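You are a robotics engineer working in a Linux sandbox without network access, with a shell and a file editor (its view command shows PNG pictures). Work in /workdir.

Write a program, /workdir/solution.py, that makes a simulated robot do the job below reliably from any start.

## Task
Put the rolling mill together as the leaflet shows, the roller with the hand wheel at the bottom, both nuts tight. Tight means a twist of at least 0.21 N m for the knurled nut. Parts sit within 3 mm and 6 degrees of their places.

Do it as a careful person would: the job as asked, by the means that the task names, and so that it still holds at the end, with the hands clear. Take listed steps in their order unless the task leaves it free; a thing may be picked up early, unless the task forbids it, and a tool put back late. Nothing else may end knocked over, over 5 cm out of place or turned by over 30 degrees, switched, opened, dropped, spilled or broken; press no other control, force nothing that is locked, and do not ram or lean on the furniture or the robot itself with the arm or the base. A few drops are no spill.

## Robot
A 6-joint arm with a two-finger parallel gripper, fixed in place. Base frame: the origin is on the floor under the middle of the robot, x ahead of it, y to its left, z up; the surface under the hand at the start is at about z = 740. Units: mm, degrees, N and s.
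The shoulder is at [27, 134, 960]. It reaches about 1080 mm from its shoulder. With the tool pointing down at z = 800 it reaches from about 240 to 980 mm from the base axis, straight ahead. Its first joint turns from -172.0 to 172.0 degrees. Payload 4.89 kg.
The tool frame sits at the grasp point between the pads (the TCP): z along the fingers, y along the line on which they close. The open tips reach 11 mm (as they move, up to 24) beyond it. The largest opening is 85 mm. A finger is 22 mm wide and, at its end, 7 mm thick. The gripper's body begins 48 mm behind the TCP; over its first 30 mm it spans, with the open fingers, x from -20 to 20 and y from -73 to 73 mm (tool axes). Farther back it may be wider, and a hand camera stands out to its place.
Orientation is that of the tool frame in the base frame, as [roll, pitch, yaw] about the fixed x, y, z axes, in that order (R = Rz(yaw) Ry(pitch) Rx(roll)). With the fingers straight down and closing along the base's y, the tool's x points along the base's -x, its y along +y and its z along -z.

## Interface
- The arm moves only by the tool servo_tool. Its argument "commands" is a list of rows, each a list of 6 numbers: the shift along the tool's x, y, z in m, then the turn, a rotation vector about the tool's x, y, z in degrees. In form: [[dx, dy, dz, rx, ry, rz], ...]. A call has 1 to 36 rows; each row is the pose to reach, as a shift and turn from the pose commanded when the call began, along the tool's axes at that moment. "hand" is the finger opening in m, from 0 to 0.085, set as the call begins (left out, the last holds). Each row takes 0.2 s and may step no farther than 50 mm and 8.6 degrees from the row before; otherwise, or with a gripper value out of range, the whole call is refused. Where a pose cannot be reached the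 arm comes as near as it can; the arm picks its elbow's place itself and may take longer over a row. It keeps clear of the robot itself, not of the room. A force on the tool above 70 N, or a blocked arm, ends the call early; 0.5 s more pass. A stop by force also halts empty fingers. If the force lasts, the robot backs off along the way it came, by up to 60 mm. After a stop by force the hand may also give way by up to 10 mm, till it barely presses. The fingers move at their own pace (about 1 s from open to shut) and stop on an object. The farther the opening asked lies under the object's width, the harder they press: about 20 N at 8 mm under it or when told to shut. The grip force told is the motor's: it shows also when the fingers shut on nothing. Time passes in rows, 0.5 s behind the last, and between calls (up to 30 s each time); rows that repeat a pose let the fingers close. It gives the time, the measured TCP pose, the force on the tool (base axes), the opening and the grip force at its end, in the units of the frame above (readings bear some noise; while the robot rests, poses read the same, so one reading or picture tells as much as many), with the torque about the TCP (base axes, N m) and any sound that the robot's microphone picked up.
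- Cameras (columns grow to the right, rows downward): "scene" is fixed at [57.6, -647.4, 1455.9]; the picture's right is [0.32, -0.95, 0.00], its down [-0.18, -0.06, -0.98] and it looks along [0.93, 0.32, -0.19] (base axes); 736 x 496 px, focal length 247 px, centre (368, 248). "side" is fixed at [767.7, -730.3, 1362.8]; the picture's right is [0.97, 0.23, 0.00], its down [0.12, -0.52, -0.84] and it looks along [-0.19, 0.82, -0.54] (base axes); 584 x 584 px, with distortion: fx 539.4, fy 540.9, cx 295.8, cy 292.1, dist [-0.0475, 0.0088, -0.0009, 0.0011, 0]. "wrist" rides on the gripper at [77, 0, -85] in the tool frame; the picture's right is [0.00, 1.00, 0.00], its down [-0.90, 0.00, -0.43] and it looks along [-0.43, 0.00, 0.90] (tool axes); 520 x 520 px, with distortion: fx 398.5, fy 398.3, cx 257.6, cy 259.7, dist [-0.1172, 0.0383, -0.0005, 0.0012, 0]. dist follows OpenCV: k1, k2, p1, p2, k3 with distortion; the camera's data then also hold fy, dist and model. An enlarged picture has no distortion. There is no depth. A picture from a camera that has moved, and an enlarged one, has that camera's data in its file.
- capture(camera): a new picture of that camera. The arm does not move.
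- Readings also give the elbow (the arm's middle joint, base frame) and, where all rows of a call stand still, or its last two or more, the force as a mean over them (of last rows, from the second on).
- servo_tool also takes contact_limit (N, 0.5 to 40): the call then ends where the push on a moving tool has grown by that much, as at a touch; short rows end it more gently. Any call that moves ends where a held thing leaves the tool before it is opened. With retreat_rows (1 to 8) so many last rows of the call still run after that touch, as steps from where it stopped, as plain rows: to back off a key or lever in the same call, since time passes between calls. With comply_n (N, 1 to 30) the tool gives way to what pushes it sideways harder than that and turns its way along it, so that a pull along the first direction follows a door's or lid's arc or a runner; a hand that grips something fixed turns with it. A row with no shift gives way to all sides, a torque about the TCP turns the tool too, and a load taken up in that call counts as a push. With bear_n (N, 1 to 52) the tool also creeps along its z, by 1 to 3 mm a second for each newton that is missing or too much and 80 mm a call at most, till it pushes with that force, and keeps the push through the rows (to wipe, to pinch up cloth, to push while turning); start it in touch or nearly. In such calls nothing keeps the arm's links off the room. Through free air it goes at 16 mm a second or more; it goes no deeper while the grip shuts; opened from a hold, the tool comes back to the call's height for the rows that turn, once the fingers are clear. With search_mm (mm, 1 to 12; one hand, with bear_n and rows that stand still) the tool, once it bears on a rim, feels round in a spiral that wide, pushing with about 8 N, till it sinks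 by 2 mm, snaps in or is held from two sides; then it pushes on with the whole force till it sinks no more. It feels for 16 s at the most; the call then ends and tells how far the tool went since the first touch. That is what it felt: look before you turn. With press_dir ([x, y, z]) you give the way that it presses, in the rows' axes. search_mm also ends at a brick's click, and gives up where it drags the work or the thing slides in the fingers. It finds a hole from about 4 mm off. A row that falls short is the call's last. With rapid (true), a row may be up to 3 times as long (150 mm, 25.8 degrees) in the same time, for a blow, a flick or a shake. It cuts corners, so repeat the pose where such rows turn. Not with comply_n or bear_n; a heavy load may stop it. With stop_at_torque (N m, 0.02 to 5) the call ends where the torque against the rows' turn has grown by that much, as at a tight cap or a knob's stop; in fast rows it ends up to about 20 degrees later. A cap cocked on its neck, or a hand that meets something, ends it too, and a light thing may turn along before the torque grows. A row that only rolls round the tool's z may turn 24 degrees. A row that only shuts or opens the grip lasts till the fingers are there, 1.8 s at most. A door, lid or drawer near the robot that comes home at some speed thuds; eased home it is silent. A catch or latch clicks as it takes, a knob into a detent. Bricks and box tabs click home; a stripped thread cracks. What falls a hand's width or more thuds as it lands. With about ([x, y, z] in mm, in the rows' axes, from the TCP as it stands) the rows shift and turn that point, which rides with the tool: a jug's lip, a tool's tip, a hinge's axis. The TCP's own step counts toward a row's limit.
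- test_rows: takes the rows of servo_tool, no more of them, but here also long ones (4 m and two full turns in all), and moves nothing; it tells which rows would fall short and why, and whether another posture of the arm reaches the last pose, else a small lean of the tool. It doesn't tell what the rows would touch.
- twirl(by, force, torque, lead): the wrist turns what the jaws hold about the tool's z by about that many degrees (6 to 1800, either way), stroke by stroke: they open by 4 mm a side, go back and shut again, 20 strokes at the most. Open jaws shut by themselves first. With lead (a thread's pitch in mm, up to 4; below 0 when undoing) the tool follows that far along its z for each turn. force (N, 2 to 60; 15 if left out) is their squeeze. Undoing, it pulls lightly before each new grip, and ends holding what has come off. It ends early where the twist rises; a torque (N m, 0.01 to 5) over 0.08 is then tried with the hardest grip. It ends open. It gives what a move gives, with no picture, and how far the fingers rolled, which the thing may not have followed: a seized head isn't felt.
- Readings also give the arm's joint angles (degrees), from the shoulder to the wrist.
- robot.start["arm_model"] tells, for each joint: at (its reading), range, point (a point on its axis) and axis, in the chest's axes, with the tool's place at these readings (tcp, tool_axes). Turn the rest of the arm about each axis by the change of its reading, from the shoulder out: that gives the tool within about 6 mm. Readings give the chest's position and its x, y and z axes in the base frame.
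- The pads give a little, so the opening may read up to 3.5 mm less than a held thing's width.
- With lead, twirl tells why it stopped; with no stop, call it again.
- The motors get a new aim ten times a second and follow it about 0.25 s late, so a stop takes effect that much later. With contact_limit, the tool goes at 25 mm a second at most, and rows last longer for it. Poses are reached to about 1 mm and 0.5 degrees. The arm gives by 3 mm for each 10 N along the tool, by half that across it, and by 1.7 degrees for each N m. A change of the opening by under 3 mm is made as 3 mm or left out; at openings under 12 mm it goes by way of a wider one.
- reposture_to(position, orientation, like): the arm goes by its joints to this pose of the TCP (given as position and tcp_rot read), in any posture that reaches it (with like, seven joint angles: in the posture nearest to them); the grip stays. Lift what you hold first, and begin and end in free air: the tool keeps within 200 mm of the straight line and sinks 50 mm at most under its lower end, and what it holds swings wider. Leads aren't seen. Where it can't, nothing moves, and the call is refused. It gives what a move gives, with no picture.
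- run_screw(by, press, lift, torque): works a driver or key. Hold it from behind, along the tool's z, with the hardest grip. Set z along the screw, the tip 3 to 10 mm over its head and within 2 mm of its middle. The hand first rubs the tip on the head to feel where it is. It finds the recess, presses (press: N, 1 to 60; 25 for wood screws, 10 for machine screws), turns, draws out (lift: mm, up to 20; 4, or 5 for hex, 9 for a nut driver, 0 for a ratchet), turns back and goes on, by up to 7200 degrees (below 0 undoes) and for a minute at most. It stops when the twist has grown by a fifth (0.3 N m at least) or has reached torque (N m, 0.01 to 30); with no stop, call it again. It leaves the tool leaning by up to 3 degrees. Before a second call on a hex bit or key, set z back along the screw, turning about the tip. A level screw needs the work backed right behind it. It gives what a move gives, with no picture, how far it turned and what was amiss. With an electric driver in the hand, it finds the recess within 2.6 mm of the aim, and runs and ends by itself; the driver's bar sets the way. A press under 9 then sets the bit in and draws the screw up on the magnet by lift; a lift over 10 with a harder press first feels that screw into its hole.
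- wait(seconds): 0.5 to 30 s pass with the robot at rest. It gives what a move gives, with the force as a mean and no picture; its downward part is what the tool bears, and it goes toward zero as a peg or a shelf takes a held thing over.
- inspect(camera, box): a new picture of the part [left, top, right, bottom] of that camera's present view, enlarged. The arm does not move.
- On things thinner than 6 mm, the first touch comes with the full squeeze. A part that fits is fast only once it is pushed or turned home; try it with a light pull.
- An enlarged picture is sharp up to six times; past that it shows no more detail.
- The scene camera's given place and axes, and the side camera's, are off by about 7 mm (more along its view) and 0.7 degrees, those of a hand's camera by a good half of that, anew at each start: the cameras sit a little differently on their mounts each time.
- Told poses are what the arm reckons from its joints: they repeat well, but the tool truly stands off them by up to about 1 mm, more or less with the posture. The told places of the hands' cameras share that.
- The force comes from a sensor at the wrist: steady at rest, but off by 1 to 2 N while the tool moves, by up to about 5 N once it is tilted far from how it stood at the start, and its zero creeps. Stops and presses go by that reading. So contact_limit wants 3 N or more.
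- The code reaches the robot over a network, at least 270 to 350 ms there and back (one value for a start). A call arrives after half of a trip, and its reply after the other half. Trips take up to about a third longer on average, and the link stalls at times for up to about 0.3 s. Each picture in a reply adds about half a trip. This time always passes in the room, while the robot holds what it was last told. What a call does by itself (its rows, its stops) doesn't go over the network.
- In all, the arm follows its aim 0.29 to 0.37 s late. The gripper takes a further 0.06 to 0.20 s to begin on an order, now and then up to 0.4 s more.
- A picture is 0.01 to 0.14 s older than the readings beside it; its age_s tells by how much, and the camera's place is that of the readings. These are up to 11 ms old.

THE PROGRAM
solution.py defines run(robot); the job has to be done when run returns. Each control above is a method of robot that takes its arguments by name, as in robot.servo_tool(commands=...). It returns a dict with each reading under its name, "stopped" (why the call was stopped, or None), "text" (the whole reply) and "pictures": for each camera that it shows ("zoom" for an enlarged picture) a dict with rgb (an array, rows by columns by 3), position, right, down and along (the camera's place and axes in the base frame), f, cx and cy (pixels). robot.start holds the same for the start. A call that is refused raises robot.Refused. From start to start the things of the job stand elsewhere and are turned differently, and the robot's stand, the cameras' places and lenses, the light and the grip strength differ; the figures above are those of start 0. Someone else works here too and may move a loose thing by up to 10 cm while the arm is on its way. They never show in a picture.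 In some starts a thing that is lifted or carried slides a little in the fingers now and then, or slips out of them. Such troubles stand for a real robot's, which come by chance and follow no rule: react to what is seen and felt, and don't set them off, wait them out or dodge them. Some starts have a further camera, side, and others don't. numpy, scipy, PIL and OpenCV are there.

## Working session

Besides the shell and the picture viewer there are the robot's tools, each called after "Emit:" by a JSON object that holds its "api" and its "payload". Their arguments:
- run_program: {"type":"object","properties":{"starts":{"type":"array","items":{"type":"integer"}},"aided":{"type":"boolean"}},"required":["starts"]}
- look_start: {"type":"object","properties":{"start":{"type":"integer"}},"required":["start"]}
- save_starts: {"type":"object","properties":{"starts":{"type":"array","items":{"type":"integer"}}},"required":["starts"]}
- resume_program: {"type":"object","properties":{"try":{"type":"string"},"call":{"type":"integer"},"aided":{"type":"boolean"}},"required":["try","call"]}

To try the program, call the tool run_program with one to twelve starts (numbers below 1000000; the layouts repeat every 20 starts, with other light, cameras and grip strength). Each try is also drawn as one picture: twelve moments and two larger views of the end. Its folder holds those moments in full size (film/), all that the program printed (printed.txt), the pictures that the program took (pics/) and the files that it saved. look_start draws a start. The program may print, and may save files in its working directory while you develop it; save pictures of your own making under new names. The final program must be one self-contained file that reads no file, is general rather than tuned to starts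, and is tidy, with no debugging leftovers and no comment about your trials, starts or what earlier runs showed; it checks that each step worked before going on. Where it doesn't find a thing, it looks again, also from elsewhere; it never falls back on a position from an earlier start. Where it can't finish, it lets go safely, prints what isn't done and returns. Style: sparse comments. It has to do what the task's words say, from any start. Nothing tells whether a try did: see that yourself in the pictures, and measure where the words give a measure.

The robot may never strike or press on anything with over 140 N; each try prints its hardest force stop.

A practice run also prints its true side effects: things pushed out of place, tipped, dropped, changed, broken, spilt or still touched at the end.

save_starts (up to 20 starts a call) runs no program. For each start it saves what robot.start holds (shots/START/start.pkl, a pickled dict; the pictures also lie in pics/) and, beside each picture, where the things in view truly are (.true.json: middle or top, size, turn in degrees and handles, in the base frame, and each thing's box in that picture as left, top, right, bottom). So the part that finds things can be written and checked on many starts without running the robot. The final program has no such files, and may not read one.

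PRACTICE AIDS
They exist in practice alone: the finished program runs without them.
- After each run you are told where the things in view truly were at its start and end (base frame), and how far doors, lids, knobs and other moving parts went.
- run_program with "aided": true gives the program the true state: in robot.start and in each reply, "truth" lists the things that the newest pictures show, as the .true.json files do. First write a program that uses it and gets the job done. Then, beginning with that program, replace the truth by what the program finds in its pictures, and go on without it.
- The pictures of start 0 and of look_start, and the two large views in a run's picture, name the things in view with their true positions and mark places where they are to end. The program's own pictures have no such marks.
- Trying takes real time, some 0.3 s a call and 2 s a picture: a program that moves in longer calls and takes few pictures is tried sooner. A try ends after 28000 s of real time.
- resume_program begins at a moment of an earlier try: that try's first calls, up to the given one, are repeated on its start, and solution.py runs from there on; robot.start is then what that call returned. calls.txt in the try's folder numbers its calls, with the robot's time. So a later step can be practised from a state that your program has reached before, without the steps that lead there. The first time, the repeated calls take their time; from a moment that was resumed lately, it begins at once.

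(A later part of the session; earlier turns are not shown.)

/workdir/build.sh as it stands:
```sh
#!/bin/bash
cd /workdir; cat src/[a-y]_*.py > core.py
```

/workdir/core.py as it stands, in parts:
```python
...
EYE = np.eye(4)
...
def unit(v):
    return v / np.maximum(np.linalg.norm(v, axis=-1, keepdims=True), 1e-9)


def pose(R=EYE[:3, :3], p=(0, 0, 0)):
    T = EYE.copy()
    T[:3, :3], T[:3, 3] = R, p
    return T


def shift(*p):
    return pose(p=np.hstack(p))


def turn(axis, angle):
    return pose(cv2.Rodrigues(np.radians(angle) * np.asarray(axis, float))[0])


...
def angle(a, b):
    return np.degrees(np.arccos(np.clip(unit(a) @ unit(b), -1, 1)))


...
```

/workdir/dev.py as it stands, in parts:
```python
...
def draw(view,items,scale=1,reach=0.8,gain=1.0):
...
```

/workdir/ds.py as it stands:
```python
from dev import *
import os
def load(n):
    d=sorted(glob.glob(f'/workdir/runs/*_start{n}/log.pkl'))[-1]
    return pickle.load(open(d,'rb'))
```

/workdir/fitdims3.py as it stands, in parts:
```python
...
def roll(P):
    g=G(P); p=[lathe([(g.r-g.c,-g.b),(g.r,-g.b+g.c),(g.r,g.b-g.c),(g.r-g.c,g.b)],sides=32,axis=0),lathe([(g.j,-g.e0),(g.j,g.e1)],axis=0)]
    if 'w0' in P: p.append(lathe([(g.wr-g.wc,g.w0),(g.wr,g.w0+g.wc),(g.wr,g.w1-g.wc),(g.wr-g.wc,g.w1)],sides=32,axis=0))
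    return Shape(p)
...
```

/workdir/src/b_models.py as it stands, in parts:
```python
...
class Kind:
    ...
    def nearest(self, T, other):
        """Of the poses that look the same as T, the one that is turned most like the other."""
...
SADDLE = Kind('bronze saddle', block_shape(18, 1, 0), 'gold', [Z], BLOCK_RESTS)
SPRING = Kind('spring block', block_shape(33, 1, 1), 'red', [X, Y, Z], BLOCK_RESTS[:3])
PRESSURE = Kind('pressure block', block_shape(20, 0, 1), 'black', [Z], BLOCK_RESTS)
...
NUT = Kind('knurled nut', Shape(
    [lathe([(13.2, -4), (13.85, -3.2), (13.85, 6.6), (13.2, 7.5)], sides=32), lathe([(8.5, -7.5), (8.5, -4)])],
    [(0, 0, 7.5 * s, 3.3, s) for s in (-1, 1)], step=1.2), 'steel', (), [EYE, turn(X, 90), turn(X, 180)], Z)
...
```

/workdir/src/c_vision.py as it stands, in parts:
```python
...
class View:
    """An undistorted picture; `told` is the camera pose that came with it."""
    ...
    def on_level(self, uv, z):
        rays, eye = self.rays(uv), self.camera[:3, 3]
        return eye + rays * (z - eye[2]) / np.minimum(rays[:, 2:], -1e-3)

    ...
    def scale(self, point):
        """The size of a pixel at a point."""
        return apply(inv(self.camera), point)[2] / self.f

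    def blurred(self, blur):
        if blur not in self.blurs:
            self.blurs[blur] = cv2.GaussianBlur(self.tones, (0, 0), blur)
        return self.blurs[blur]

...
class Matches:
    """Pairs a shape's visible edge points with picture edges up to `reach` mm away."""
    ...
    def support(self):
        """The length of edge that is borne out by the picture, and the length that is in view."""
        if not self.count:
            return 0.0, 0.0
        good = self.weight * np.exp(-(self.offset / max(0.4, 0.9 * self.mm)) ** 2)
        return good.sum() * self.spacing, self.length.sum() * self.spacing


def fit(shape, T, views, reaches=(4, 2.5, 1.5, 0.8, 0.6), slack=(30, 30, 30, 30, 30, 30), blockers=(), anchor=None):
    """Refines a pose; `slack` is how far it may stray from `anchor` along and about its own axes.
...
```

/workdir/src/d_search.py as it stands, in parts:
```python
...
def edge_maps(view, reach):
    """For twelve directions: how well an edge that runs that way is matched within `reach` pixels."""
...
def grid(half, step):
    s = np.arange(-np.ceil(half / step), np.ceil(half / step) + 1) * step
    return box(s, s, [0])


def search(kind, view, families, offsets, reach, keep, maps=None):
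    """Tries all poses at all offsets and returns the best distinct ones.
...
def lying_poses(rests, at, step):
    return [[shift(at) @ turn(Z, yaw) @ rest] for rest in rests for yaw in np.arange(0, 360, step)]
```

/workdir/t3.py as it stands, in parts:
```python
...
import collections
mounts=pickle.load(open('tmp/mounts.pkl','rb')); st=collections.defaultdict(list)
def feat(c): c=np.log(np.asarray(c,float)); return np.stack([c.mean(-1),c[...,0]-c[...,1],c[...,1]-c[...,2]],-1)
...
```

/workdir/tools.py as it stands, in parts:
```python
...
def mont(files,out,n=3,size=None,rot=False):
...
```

View /workdir/tmp/m.png

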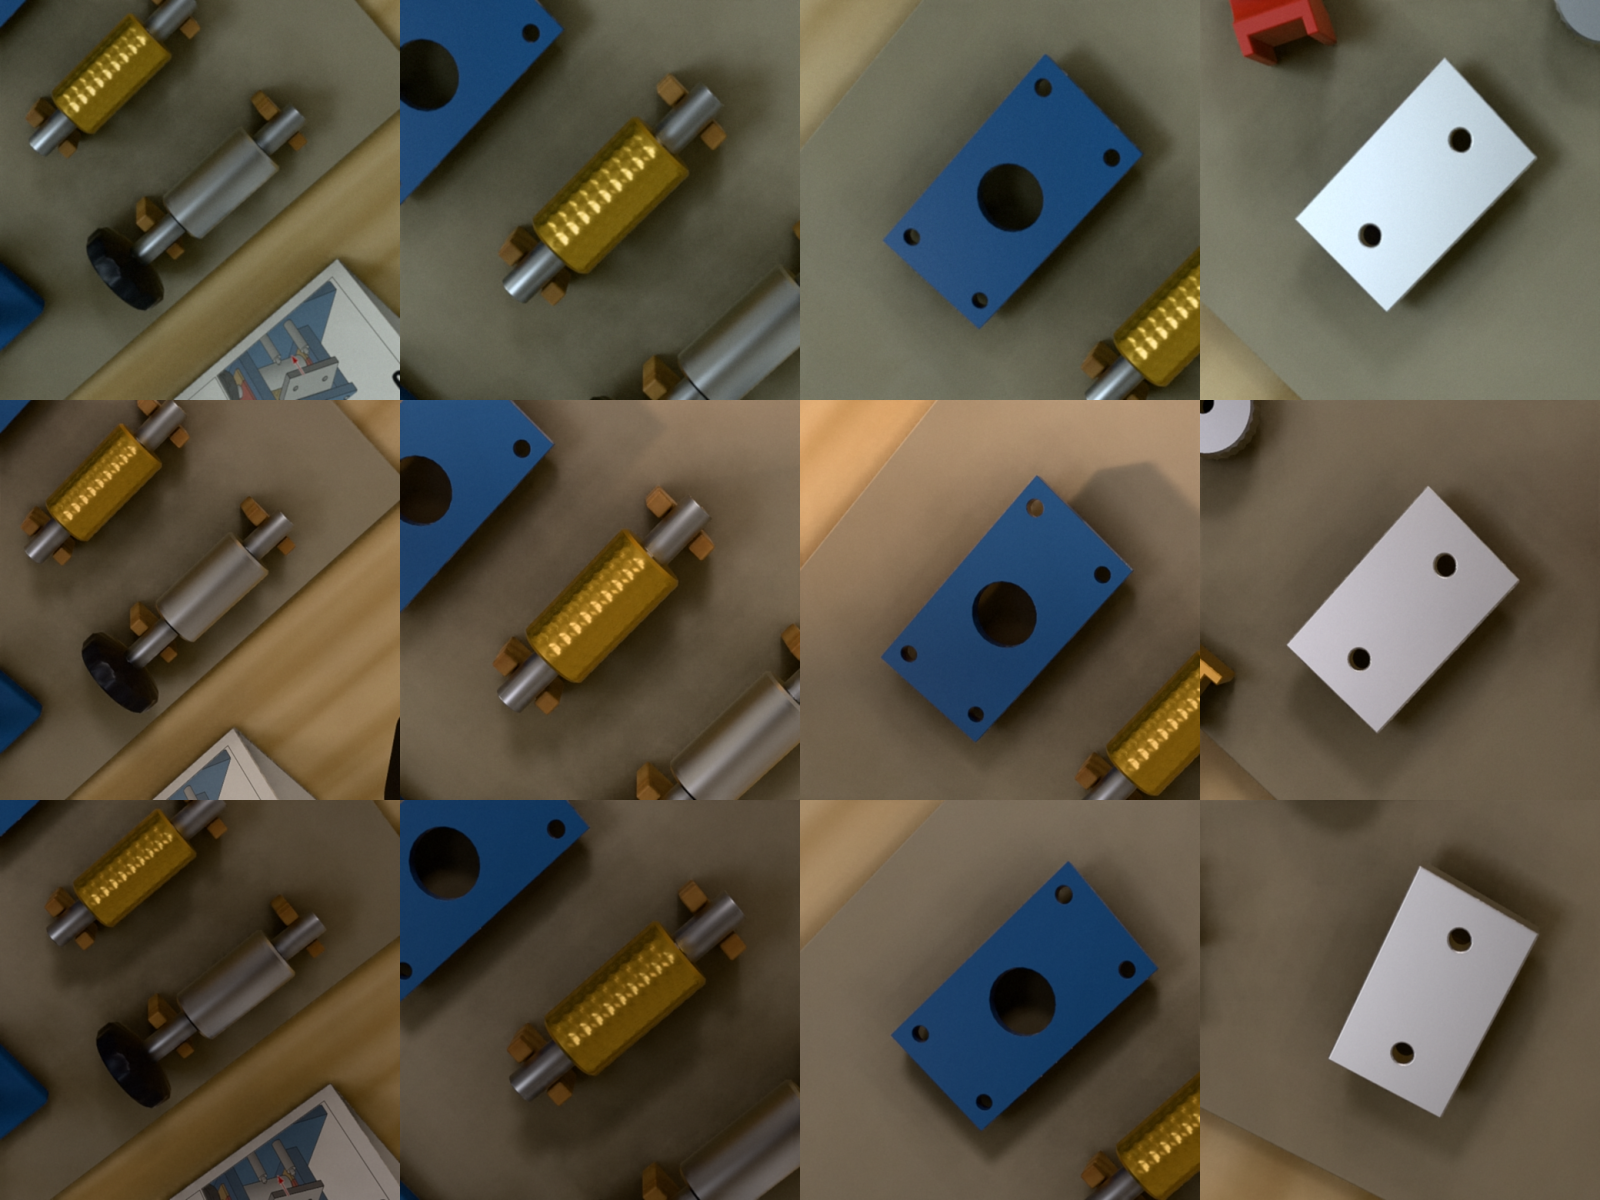

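```bash
cd /workdir; export OMP_NUM_THREADS=1 OPENBLAS_NUM_THREADS=1; cat >> src/d_search.py <<'E'


def tumbled_poses(kind, view, at, step):
    """Families that turn each side of a part to the camera, at every roll."""
    sight = unit(view.camera[:3, 3] - at)
    facing = shift(at) @ pose(Rotation.align_vectors([sight], [Z])[0].as_matrix())
    rolls = facing @ np.array([turn(Z, roll) for roll in np.arange(0, 360, step)])
    families = []
    for polar in np.arange(step / 2, 180, step):
        for azimuth in np.linspace(0, 360, int(360 / step * np.sin(np.radians(polar))) + 1, endpoint=False):
            side = turn(Y, -polar) @ turn(Z, -azimuth)
            if np.argmax(kind.twins[:, :3, :3] @ side[2, :3] @ [1, 0.01, 0.02]) == 0:
                families.append(rolls @ side)
    return families
E
./build.sh; cat > t6.py <<'E'
from ds import *
import sys
M=pickle.load(open('tmp/mounts.pkl','rb'))
KINDS={k.name:k for k in (SADDLE,SPRING,PRESSURE,NUT)}
rng=np.random.default_rng(0)
ims=[]
for n in map(int,sys.argv[1:]):
    L=load(n)
    for v in L['views']:
        if v['tag'] in('zoom',) and v['thing']['name'] in KINDS:
            k=KINDS[v['thing']['name']]; c=np.array(v['thing']['centre']); V=View(v['pic'],M[n],v['opening'])
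            at=c+rng.uniform(-4,4,3); t0=time.time()
            maps=edge_maps(V,1.6/V.scale(at))
            h1=search(k,V,lying_poses(k.rests,at,360 if k.axis is not None and 0 else 10),grid(7.5,1.5),1.6,3,maps); t1=time.time()
            h2=search(k,V,tumbled_poses(k,V,at,10),grid(7.5,1.5),1.6,6,maps); t2=time.time()
            res=[]
            for j,T in enumerate(h1+h2):
                T,s=fit(k.shape,T,[V],(2,1.5,1,.6),(6,6,6,30,30,30))
                g,se=Matches(V,k.shape,T,.8).support()
                res.append((g-0.3*se,s,j,T))
            res.sort(key=lambda r:-r[0]); t3=time.time()
            tilt=lambda T:angle(k.nearest(T,EYE)[:3,2],Z)
            print(n,k.name[:8],'true tilt',v['thing']['tilt'],' | '.join(f'{r[0]:.0f} {r[1]:.2f} #{r[2]} t{tilt(r[3]):.0f}' for r in res[:4]),res[0][3][:3,3]-c,f'{t1-t0:.1f} {t2-t1:.1f} {t3-t2:.1f}')
            ims.append(draw(V,[(k.shape,res[0][3])],gain=1.4))
mont(ims,f'tmp/m{sys.argv[1]}.png',8,240)
E
python3 t6.py 100 101 104 107 > tmp/o1.txt & python3 t6.py 109 110 111 112 > tmp/o2.txt; wait; cat tmp/o1.txt tmp/o2.txt
```

```text
100 bronze s true tilt 0 106 0.82 #8 t1 | 91 0.75 #4 t3 | 91 0.75 #0 t3 | 75 0.73 #2 t177 [-2.   -0.36 -1.44] 0.2 1.9 0.2
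100 bronze s true tilt 0 135 0.96 #0 t0 | 134 0.96 #4 t0 | 134 0.96 #5 t0 | 134 0.96 #3 t0 [-1.99 -0.16 -0.16] 0.2 1.7 0.2
100 pressure true tilt 0 105 0.88 #7 t0 | 105 0.88 #6 t1 | 105 0.88 #8 t0 | 105 0.88 #0 t0 [-2.19  0.75 -0.69] 0.2 1.6 0.2
100 pressure true tilt 90 129 0.92 #2 t89 | 129 0.92 #4 t89 | 128 0.92 #5 t89 | 128 0.92 #0 t89 [-1.43  0.75 -1.68] 0.2 1.8 0.2
100 knurled  true tilt 0 68 0.80 #4 t0 | 68 0.80 #2 t0 | 68 0.80 #3 t0 | 67 0.80 #6 t0 [-2.38  0.91  1.  ] 0.2 0.1 0.1
100 spring b true tilt 0 126 0.89 #2 t0 | 126 0.89 #4 t0 | 126 0.89 #0 t0 | 126 0.89 #3 t0 [-1.72  0.84  0.03] 0.2 0.8 0.2
100 spring b true tilt 0 147 0.90 #3 t0 | 147 0.90 #4 t0 | 147 0.90 #0 t0 | 49 0.50 #7 t7 [-1.61  0.68 -1.42] 0.2 0.8 0.2
100 knurled  true tilt 0 56 0.73 #6 t5 | 51 0.68 #3 t5 | 49 0.68 #0 t0 | 49 0.67 #2 t4 [-2.31  1.05  2.46] 0.2 0.2 0.1
101 bronze s true tilt 0 133 0.92 #0 t0 | 133 0.92 #6 t0 | 133 0.92 #5 t0 | 133 0.92 #4 t0 [-1.89 -1.45 -0.06] 0.2 1.7 0.2
101 spring b true tilt 0 133 0.94 #1 t0 | 132 0.94 #6 t0 | 132 0.94 #0 t0 | 84 0.75 #3 t3 [-1.06 -1.84  0.05] 0.2 0.8 0.2
101 pressure true tilt 0 108 0.90 #3 t1 | 108 0.90 #1 t1 | 108 0.90 #4 t1 | 92 0.81 #6 t3 [-0.78 -2.35 -1.74] 0.2 1.7 0.2
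101 bronze s true tilt 0 100 0.80 #0 t1 | 99 0.80 #8 t1 | 98 0.80 #4 t0 | 98 0.79 #3 t1 [-0.84 -0.64 -1.5 ] 0.2 1.7 0.2
101 spring b true tilt 90 173 0.93 #1 t90 | 173 0.93 #0 t90 | 173 0.93 #6 t90 | 173 0.93 #4 t90 [-1.65 -1.38  0.86] 0.2 0.8 0.2
101 pressure true tilt 0 103 0.89 #7 t0 | 102 0.88 #6 t0 | 102 0.88 #0 t0 | 102 0.88 #4 t0 [-0.95 -0.81 -0.55] 0.2 1.8 0.2
101 knurled  true tilt 0 57 0.74 #0 t4 | 55 0.72 #5 t4 | 54 0.72 #1 t5 | 51 0.68 #2 t5 [-2.27 -1.1   1.94] 0.2 0.2 0.1
101 knurled  true tilt 0 62 0.77 #0 t1 | 62 0.76 #3 t1 | 62 0.77 #1 t1 | 43 0.63 #2 t5 [-1.04 -0.94 -0.04] 0.2 0.2 0.1
104 bronze s true tilt 0 94 0.79 #7 t1 | 94 0.84 #3 t2 | 82 0.72 #6 t6 | 78 0.74 #0 t4 [-0.7   1.51  0.27] 0.2 1.8 0.2
104 bronze s true tilt 19 131 0.91 #4 t19 | 131 0.91 #6 t19 | 131 0.91 #7 t19 | 131 0.91 #5 t19 [ 0.15  1.63 -1.12] 0.2 1.5 0.2
104 spring b true tilt 90 160 0.86 #5 t89 | 160 0.86 #4 t89 | 160 0.86 #0 t89 | 160 0.86 #8 t89 [-0.26  0.76 -0.49] 0.2 0.7 0.2
104 pressure true tilt 0 115 0.93 #4 t1 | 115 0.93 #8 t1 | 115 0.93 #7 t0 | 115 0.93 #0 t1 [ 0.37  1.9  -0.35] 0.2 1.3 0.2
104 spring b true tilt 0 140 0.93 #1 t0 | 140 0.93 #3 t0 | 140 0.93 #0 t0 | 128 0.88 #6 t1 [-0.72  1.35  0.75] 0.2 0.8 0.2
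104 pressure true tilt 0 84 0.78 #0 t1 | 83 0.78 #6 t1 | 83 0.77 #5 t1 | 83 0.78 #2 t1 [ 0.36  1.33 -0.12] 0.2 1.7 0.2
104 knurled  true tilt 0 53 0.70 #0 t2 | 51 0.69 #1 t6 | 49 0.68 #2 t4 | 49 0.67 #3 t1 [-0.94  1.97 -2.45] 0.2 0.1 0.1
104 knurled  true tilt 0 54 0.70 #0 t1 | 53 0.70 #2 t0 | 53 0.70 #3 t1 | 53 0.70 #5 t1 [0.   1.82 2.69] 0.2 0.1 0.1
107 bronze s true tilt 0 73 0.85 #0 t1 | 46 0.60 #1 t92 | 43 0.52 #6 t46 | 36 0.54 #5 t92 [-1.28  1.27 -0.77] 0.2 1.8 0.2
107 bronze s true tilt 90 116 0.88 #0 t90 | 116 0.88 #6 t90 | 116 0.88 #4 t90 | 115 0.87 #1 t90 [-2.41  2.3   2.25] 0.2 1.5 0.1
107 spring b true tilt 0 136 0.92 #3 t0 | 136 0.92 #0 t0 | 136 0.92 #8 t0 | 135 0.92 #6 t0 [-0.72  1.18  0.99] 0.2 0.7 0.2
107 spring b true tilt 0 150 0.93 #5 t0 | 150 0.93 #6 t0 | 150 0.93 #7 t0 | 150 0.93 #4 t0 [-0.84  1.29 -0.62] 0.2 0.9 0.2
107 knurled  true tilt 0 66 0.80 #5 t1 | 66 0.80 #2 t1 | 66 0.79 #4 t1 | 66 0.79 #1 t1 [-0.68  1.39  0.31] 0.2 0.1 0.1
107 pressure true tilt 0 101 0.84 #5 t1 | 101 0.84 #4 t1 | 100 0.84 #3 t1 | 100 0.84 #0 t1 [-0.42  1.46 -0.37] 0.3 1.7 0.3
107 pressure true tilt 0 127 0.93 #0 t0 | 127 0.93 #5 t0 | 127 0.93 #3 t0 | 127 0.93 #6 t0 [ 0.36  1.38 -1.38] 0.2 1.6 0.2
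107 knurled  true tilt 0 53 0.71 #3 t10 | 50 0.68 #1 t9 | 49 0.67 #6 t6 | 49 0.67 #2 t1 [-1.12  1.01  1.57] 0.2 0.1 0.1
109 bronze s true tilt 0 106 0.84 #8 t1 | 105 0.83 #0 t1 | 90 0.76 #3 t2 | 72 0.67 #5 t4 [-1.06 -0.49 -1.11] 0.2 1.7 0.2
109 spring b true tilt 0 146 0.93 #7 t0 | 146 0.93 #0 t0 | 146 0.93 #4 t0 | 146 0.93 #1 t0 [-1.38 -0.78  1.18] 0.2 0.8 0.2
109 knurled  true tilt 0 69 0.81 #4 t1 | 69 0.81 #1 t1 | 68 0.81 #0 t1 | 68 0.81 #2 t0 [-1.52 -0.58  0.44] 0.2 0.1 0.1
109 bronze s true tilt 0 138 0.95 #3 t0 | 138 0.95 #4 t0 | 138 0.95 #0 t0 | 138 0.95 #5 t0 [-0.67 -0.57 -0.8 ] 0.2 1.7 0.2
109 spring b true tilt 0 145 0.91 #1 t0 | 145 0.91 #0 t0 | 145 0.91 #3 t0 | 81 0.65 #4 t4 [-1.28 -1.11  0.52] 0.2 0.7 0.2
109 pressure true tilt 0 102 0.88 #3 t1 | 102 0.88 #1 t1 | 102 0.88 #0 t1 | 72 0.69 #4 t7 [-1.29 -0.86 -0.74] 0.2 1.5 0.2
109 pressure true tilt 22 117 0.93 #3 t21 | 99 0.83 #7 t19 | 97 0.75 #4 t159 | 75 0.64 #5 t167 [ 0.31 -0.45 -2.21] 0.2 1.4 0.2
109 knurled  true tilt 41 3 0.23 #4 t98 | 1 0.09 #3 t75 | 0 0.14 #0 t96 | 0 0.08 #7 t81 [ 4.71 -2.78  1.14] 0.2 0.2 0.1
110 bronze s true tilt 0 122 0.88 #4 t1 | 122 0.88 #3 t1 | 122 0.88 #0 t1 | 121 0.87 #5 t1 [-0.79 -0.48 -0.45] 0.2 1.9 0.2
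110 bronze s true tilt 0 136 0.94 #6 t0 | 136 0.94 #0 t0 | 136 0.94 #3 t0 | 136 0.94 #4 t0 [-1.63 -0.49 -0.29] 0.2 1.5 0.2
110 spring b true tilt 0 129 0.92 #0 t0 | 129 0.92 #3 t0 | 129 0.91 #1 t0 | 78 0.69 #8 t10 [-0.67 -0.45  0.49] 0.2 0.8 0.2
110 spring b true tilt 18 165 0.93 #4 t18 | 165 0.93 #6 t18 | 164 0.93 #8 t18 | 76 0.58 #3 t28 [-1.15 -0.7   0.06] 0.2 0.8 0.2
110 pressure true tilt 90 136 0.91 #3 t90 | 136 0.90 #0 t90 | 136 0.90 #7 t90 | 136 0.90 #4 t90 [-1.13 -1.21  0.65] 0.2 1.7 0.2
110 knurled  true tilt 53 59 0.73 #2 t53 | 52 0.68 #1 t53 | 22 0.41 #3 t133 | 18 0.39 #6 t168 [-0.5  -0.66  1.37] 0.2 0.1 0.1
110 knurled  true tilt 0 67 0.80 #6 t1 | 66 0.80 #1 t1 | 66 0.80 #0 t1 | 66 0.80 #3 t1 [-0.98 -0.9  -0.68] 0.2 0.1 0.1
110 pressure true tilt 22 67 0.83 #3 t24 | 35 0.52 #6 t84 | 34 0.54 #0 t90 | 32 0.52 #7 t83 [-0.73 -0.75  1.31] 0.2 1.3 0.1
111 bronze s true tilt 0 99 0.87 #4 t1 | 98 0.87 #0 t1 | 98 0.87 #3 t1 | 98 0.86 #6 t1 [-0.85 -0.98 -0.58] 0.2 1.7 0.1
111 spring b true tilt 90 175 0.94 #0 t90 | 175 0.94 #5 t90 | 175 0.94 #6 t90 | 175 0.94 #1 t90 [-0.32 -1.86 -0.64] 0.2 0.8 0.2
111 pressure true tilt 0 99 0.83 #7 t1 | 98 0.83 #6 t1 | 98 0.83 #2 t1 | 98 0.83 #3 t1 [-0.99 -2.12 -0.69] 0.2 1.7 0.2
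111 pressure true tilt 0 124 0.96 #6 t0 | 124 0.96 #3 t0 | 124 0.96 #0 t0 | 124 0.96 #4 t0 [-0.85 -1.43 -0.87] 0.2 1.5 0.2
111 knurled  true tilt 0 66 0.80 #0 t0 | 65 0.79 #6 t1 | 65 0.79 #3 t1 | 65 0.79 #5 t1 [-0.42 -1.55 -1.28] 0.2 0.1 0.1
111 bronze s true tilt 32 124 0.89 #6 t32 | 122 0.89 #7 t32 | 122 0.89 #5 t32 | 122 0.89 #3 t32 [-0.72 -1.1  -0.63] 0.2 1.7 0.2
111 spring b true tilt 22 32 0.76 #6 t85 | 29 0.54 #4 t85 | 23 0.59 #8 t95 | 17 0.53 #3 t78 [ 2.67  6.31 -1.09] 0.2 0.5 0.1
111 knurled  true tilt 51 67 0.77 #1 t51 | 22 0.41 #5 t122 | 21 0.41 #6 t133 | 15 0.38 #2 t133 [-1.08 -0.    3.85] 0.2 0.1 0.1
112 bronze s true tilt 0 110 0.83 #1 t1 | 110 0.83 #6 t1 | 110 0.83 #5 t1 | 110 0.83 #0 t1 [-0.91 -0.24 -3.17] 0.2 1.6 0.2
112 spring b true tilt 0 150 0.92 #1 t0 | 150 0.92 #0 t0 | 134 0.86 #3 t1 | 77 0.60 #4 t14 [-1.58 -1.04 -2.15] 0.2 0.7 0.2
112 pressure true tilt 0 101 0.90 #8 t1 | 95 0.78 #1 t179 | 94 0.77 #7 t179 | 88 0.88 #4 t1 [-1.01  0.02 -2.13] 0.2 1.9 0.2
112 pressure true tilt 0 118 0.94 #0 t0 | 118 0.94 #1 t0 | 118 0.94 #6 t0 | 118 0.94 #5 t0 [-0.84 -0.39 -3.1 ] 0.2 1.6 0.2
112 knurled  true tilt 41 66 0.77 #3 t42 | 41 0.59 #0 t86 | 18 0.39 #5 t136 | 16 0.38 #8 t136 [-1.8   2.06  1.63] 0.2 0.1 0.1
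112 bronze s true tilt 0 114 0.83 #4 t0 | 113 0.83 #3 t0 | 113 0.83 #0 t1 | 112 0.82 #8 t1 [-0.32 -0.8  -2.14] 0.2 1.9 0.2
112 spring b true tilt 0 139 0.90 #1 t0 | 139 0.90 #0 t0 | 139 0.90 #4 t0 | 139 0.90 #3 t0 [-0.03 -0.6  -2.6 ] 0.2 0.8 0.2
112 knurled  true tilt 0 60 0.75 #4 t1 | 59 0.74 #5 t0 | 58 0.73 #0 t0 | 57 0.73 #1 t0 [-0.52  1.01  2.06] 0.2 0.1 0.1
```

View /workdir/tmp/m109.png

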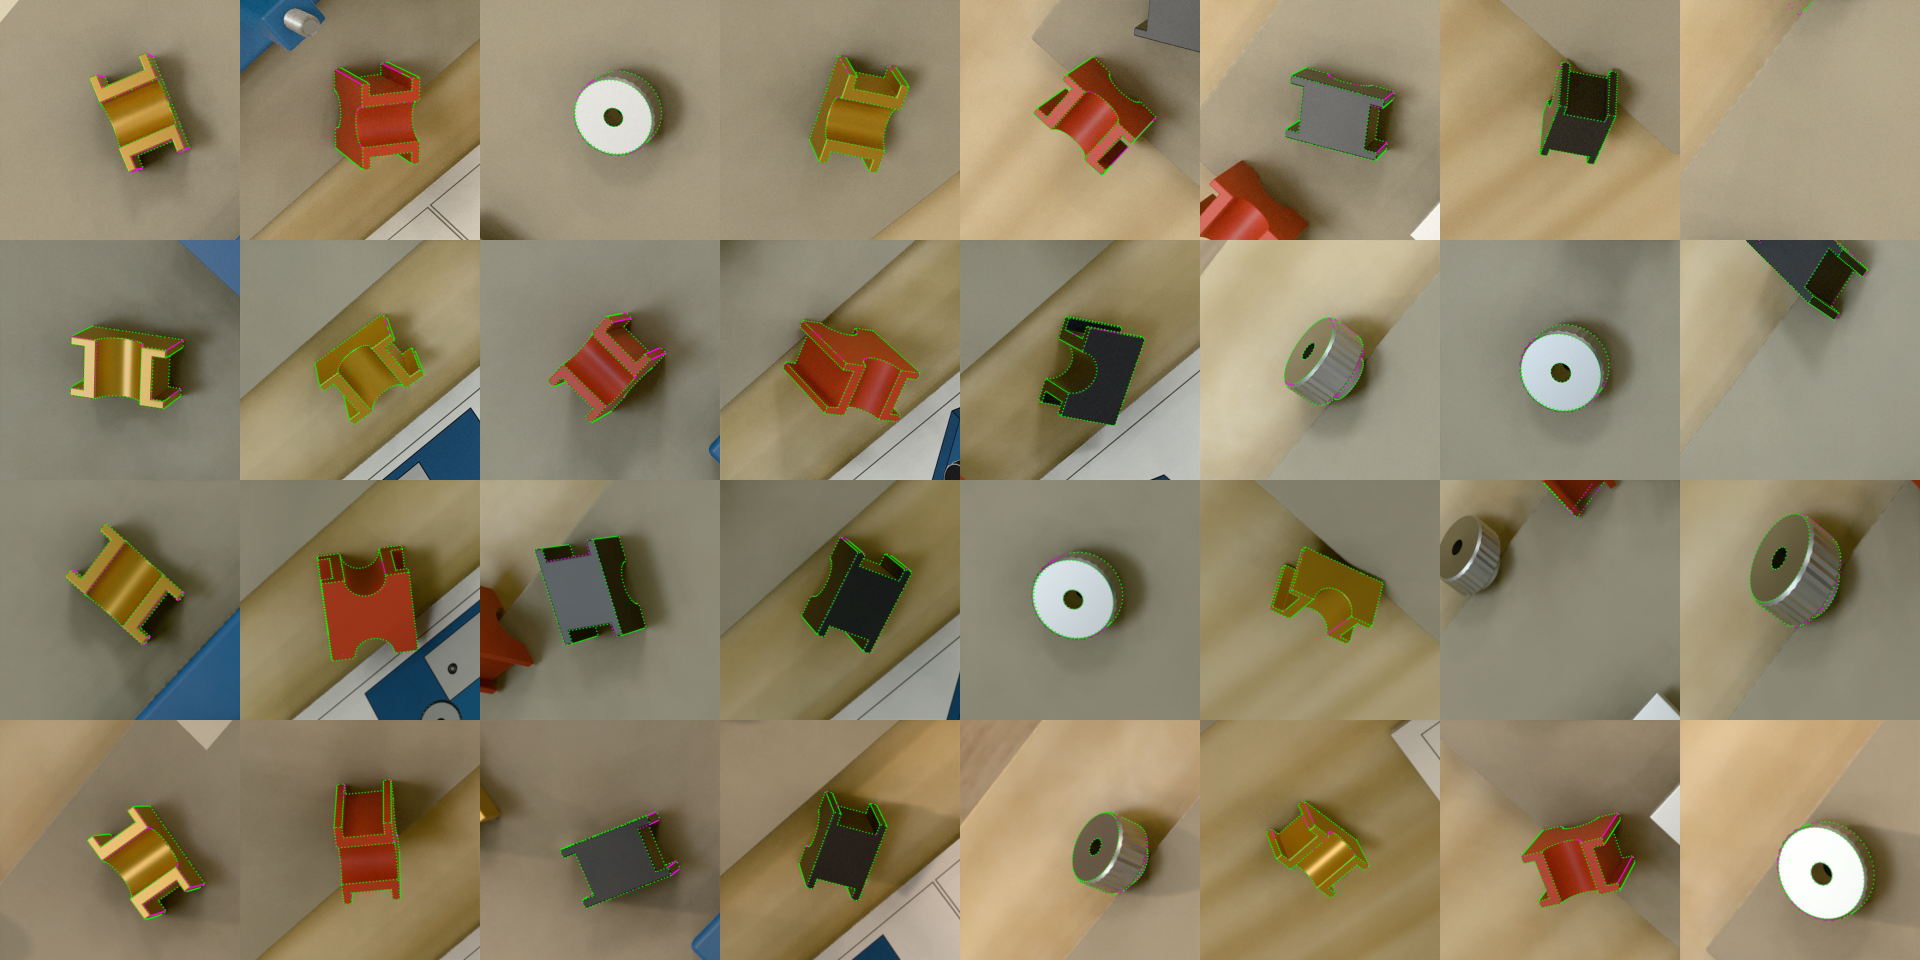

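```bash
cd /workdir; export OMP_NUM_THREADS=1 OPENBLAS_NUM_THREADS=1; ls shots | tr '\n' ' '; cat > t7.py <<'E'
from ds import *
import sys
def blue_spots(view,level):
    tones=np.log(view.blurred(1.0)); 
    chroma=tones[...,2]-tones[...,0]
    mask=(chroma>np.median(chroma)+1.0)&(tones[...,2]>tones[...,1])
    n,lab,st,cen=cv2.connectedComponentsWithStats(mask.astype(np.uint8))
    out=[]
    for s,c in zip(st[1:],cen[1:]):
        p=view.on_level(c,level)[0]; area=s[4]*view.scale(p)**2
        if area>1500 and 300<np.hypot(*p[:2])<1100: out.append((area,p))
    return sorted(out,key=lambda o:-o[0]),mask
ims=[]
S=[(d,pickle.load(open(d+'/start.pkl','rb')),None) for d in sorted(glob.glob('shots/*'))]
for d,s,_ in S:
    tr=[]
    for f in glob.glob(d+'/**/*.true.json',recursive=True):
        j=json.load(open(f)); j=j if isinstance(j,list) else j['things']
        tr+=[t for t in j if t['name']=='mill frame']
    c=np.array(tr[0]['centre'])
    V=View(s['pictures']['scene']); o,m=blue_spots(V,780)
    print(d,c,[(int(a),int(np.linalg.norm((p-c)[:2]))) for a,p in o[:4]], list(s['pictures']))
    im=V.rgb[:,:,::-1].copy(); im[m]=(255,0,255); ims.append(im)
mont(ims[:6],'tmp/m.png',3,600)
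E
python3 t7.py
```

```text
0 1 10 11 12 13 14 15 16 17 18 19 2 3 4 5 6 7 8 9 shots/0 [599.  76. 808.] [(11269, 29), (5114, 220)] ['scene', 'wrist', 'side']
shots/1 [599. 146. 808.] [(7789, 27)] ['scene', 'wrist', 'side']Traceback (most recent call last):
  File "/workdir/t7.py", line 20, in <module>
    c=np.array(tr[0]['centre'])
               ~~^^^
IndexError: list index out of range
```

```bash
cd /workdir; export OMP_NUM_THREADS=1 OPENBLAS_NUM_THREADS=1; sed -i "s/    c=np.array(tr\[0\]\['centre'\])/    c=np.array(tr[0]['centre']) if tr else np.zeros(3)/" t7.py; python3 t7.py
```

```text
shots/0 [599.  76. 808.] [(11269, 29), (5114, 220)] ['scene', 'wrist', 'side']
shots/1 [599. 146. 808.] [(7789, 27)] ['scene', 'wrist', 'side']
shots/10 [0. 0. 0.] [(9436, 702), (2592, 520)] ['scene', 'wrist', 'side']
shots/11 [0. 0. 0.] [(8266, 708), (3197, 515)] ['scene', 'wrist', 'side']
shots/12 [0. 0. 0.] [(8309, 698)] ['scene', 'wrist', 'side']
shots/13 [634.  40. 808.] [(9640, 34), (3468, 215)] ['scene', 'wrist', 'side']
shots/14 [0. 0. 0.] [(8646, 683), (3415, 490), (1562, 925)] ['scene', 'wrist', 'side']
shots/15 [705.  40. 808.] [(12602, 1), (3703, 215), (1986, 259)] ['scene', 'wrist', 'side']
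shots/16 [599. 146. 808.] [(9805, 34), (4096, 199)] ['scene', 'wrist', 'side']
shots/17 [0. 0. 0.] [(8419, 678), (2343, 487)] ['scene', 'wrist', 'side']
shots/18 [0. 0. 0.] [(9636, 697)] ['scene', 'wrist', 'side']
shots/19 [599. 146. 808.] [(13882, 17), (3914, 226)] ['scene', 'wrist', 'side']
shots/2 [627. -70. 808.] [(10429, 25), (3359, 208)] ['scene', 'wrist', 'side']
shots/3 [0. 0. 0.] [(5514, 646)] ['scene', 'wrist', 'side']
shots/4 [599. 146. 808.] [(8798, 25)] ['scene', 'wrist', 'side']
shots/5 [0. 0. 0.] [(9761, 695)] ['scene', 'wrist', 'side']
shots/6 [776.  40. 808.] [(11085, 25), (3513, 209)] ['scene', 'wrist', 'side']
shots/7 [ 477. -520.  808.] [(12637, 12), (3529, 217)] ['scene', 'wrist', 'side']
shots/8 [0. 0. 0.] [(10439, 669), (3510, 479), (1636, 1095)] ['scene', 'wrist', 'side']
shots/9 [670.   5. 808.] [(7126, 51)] ['scene', 'wrist', 'side']
```

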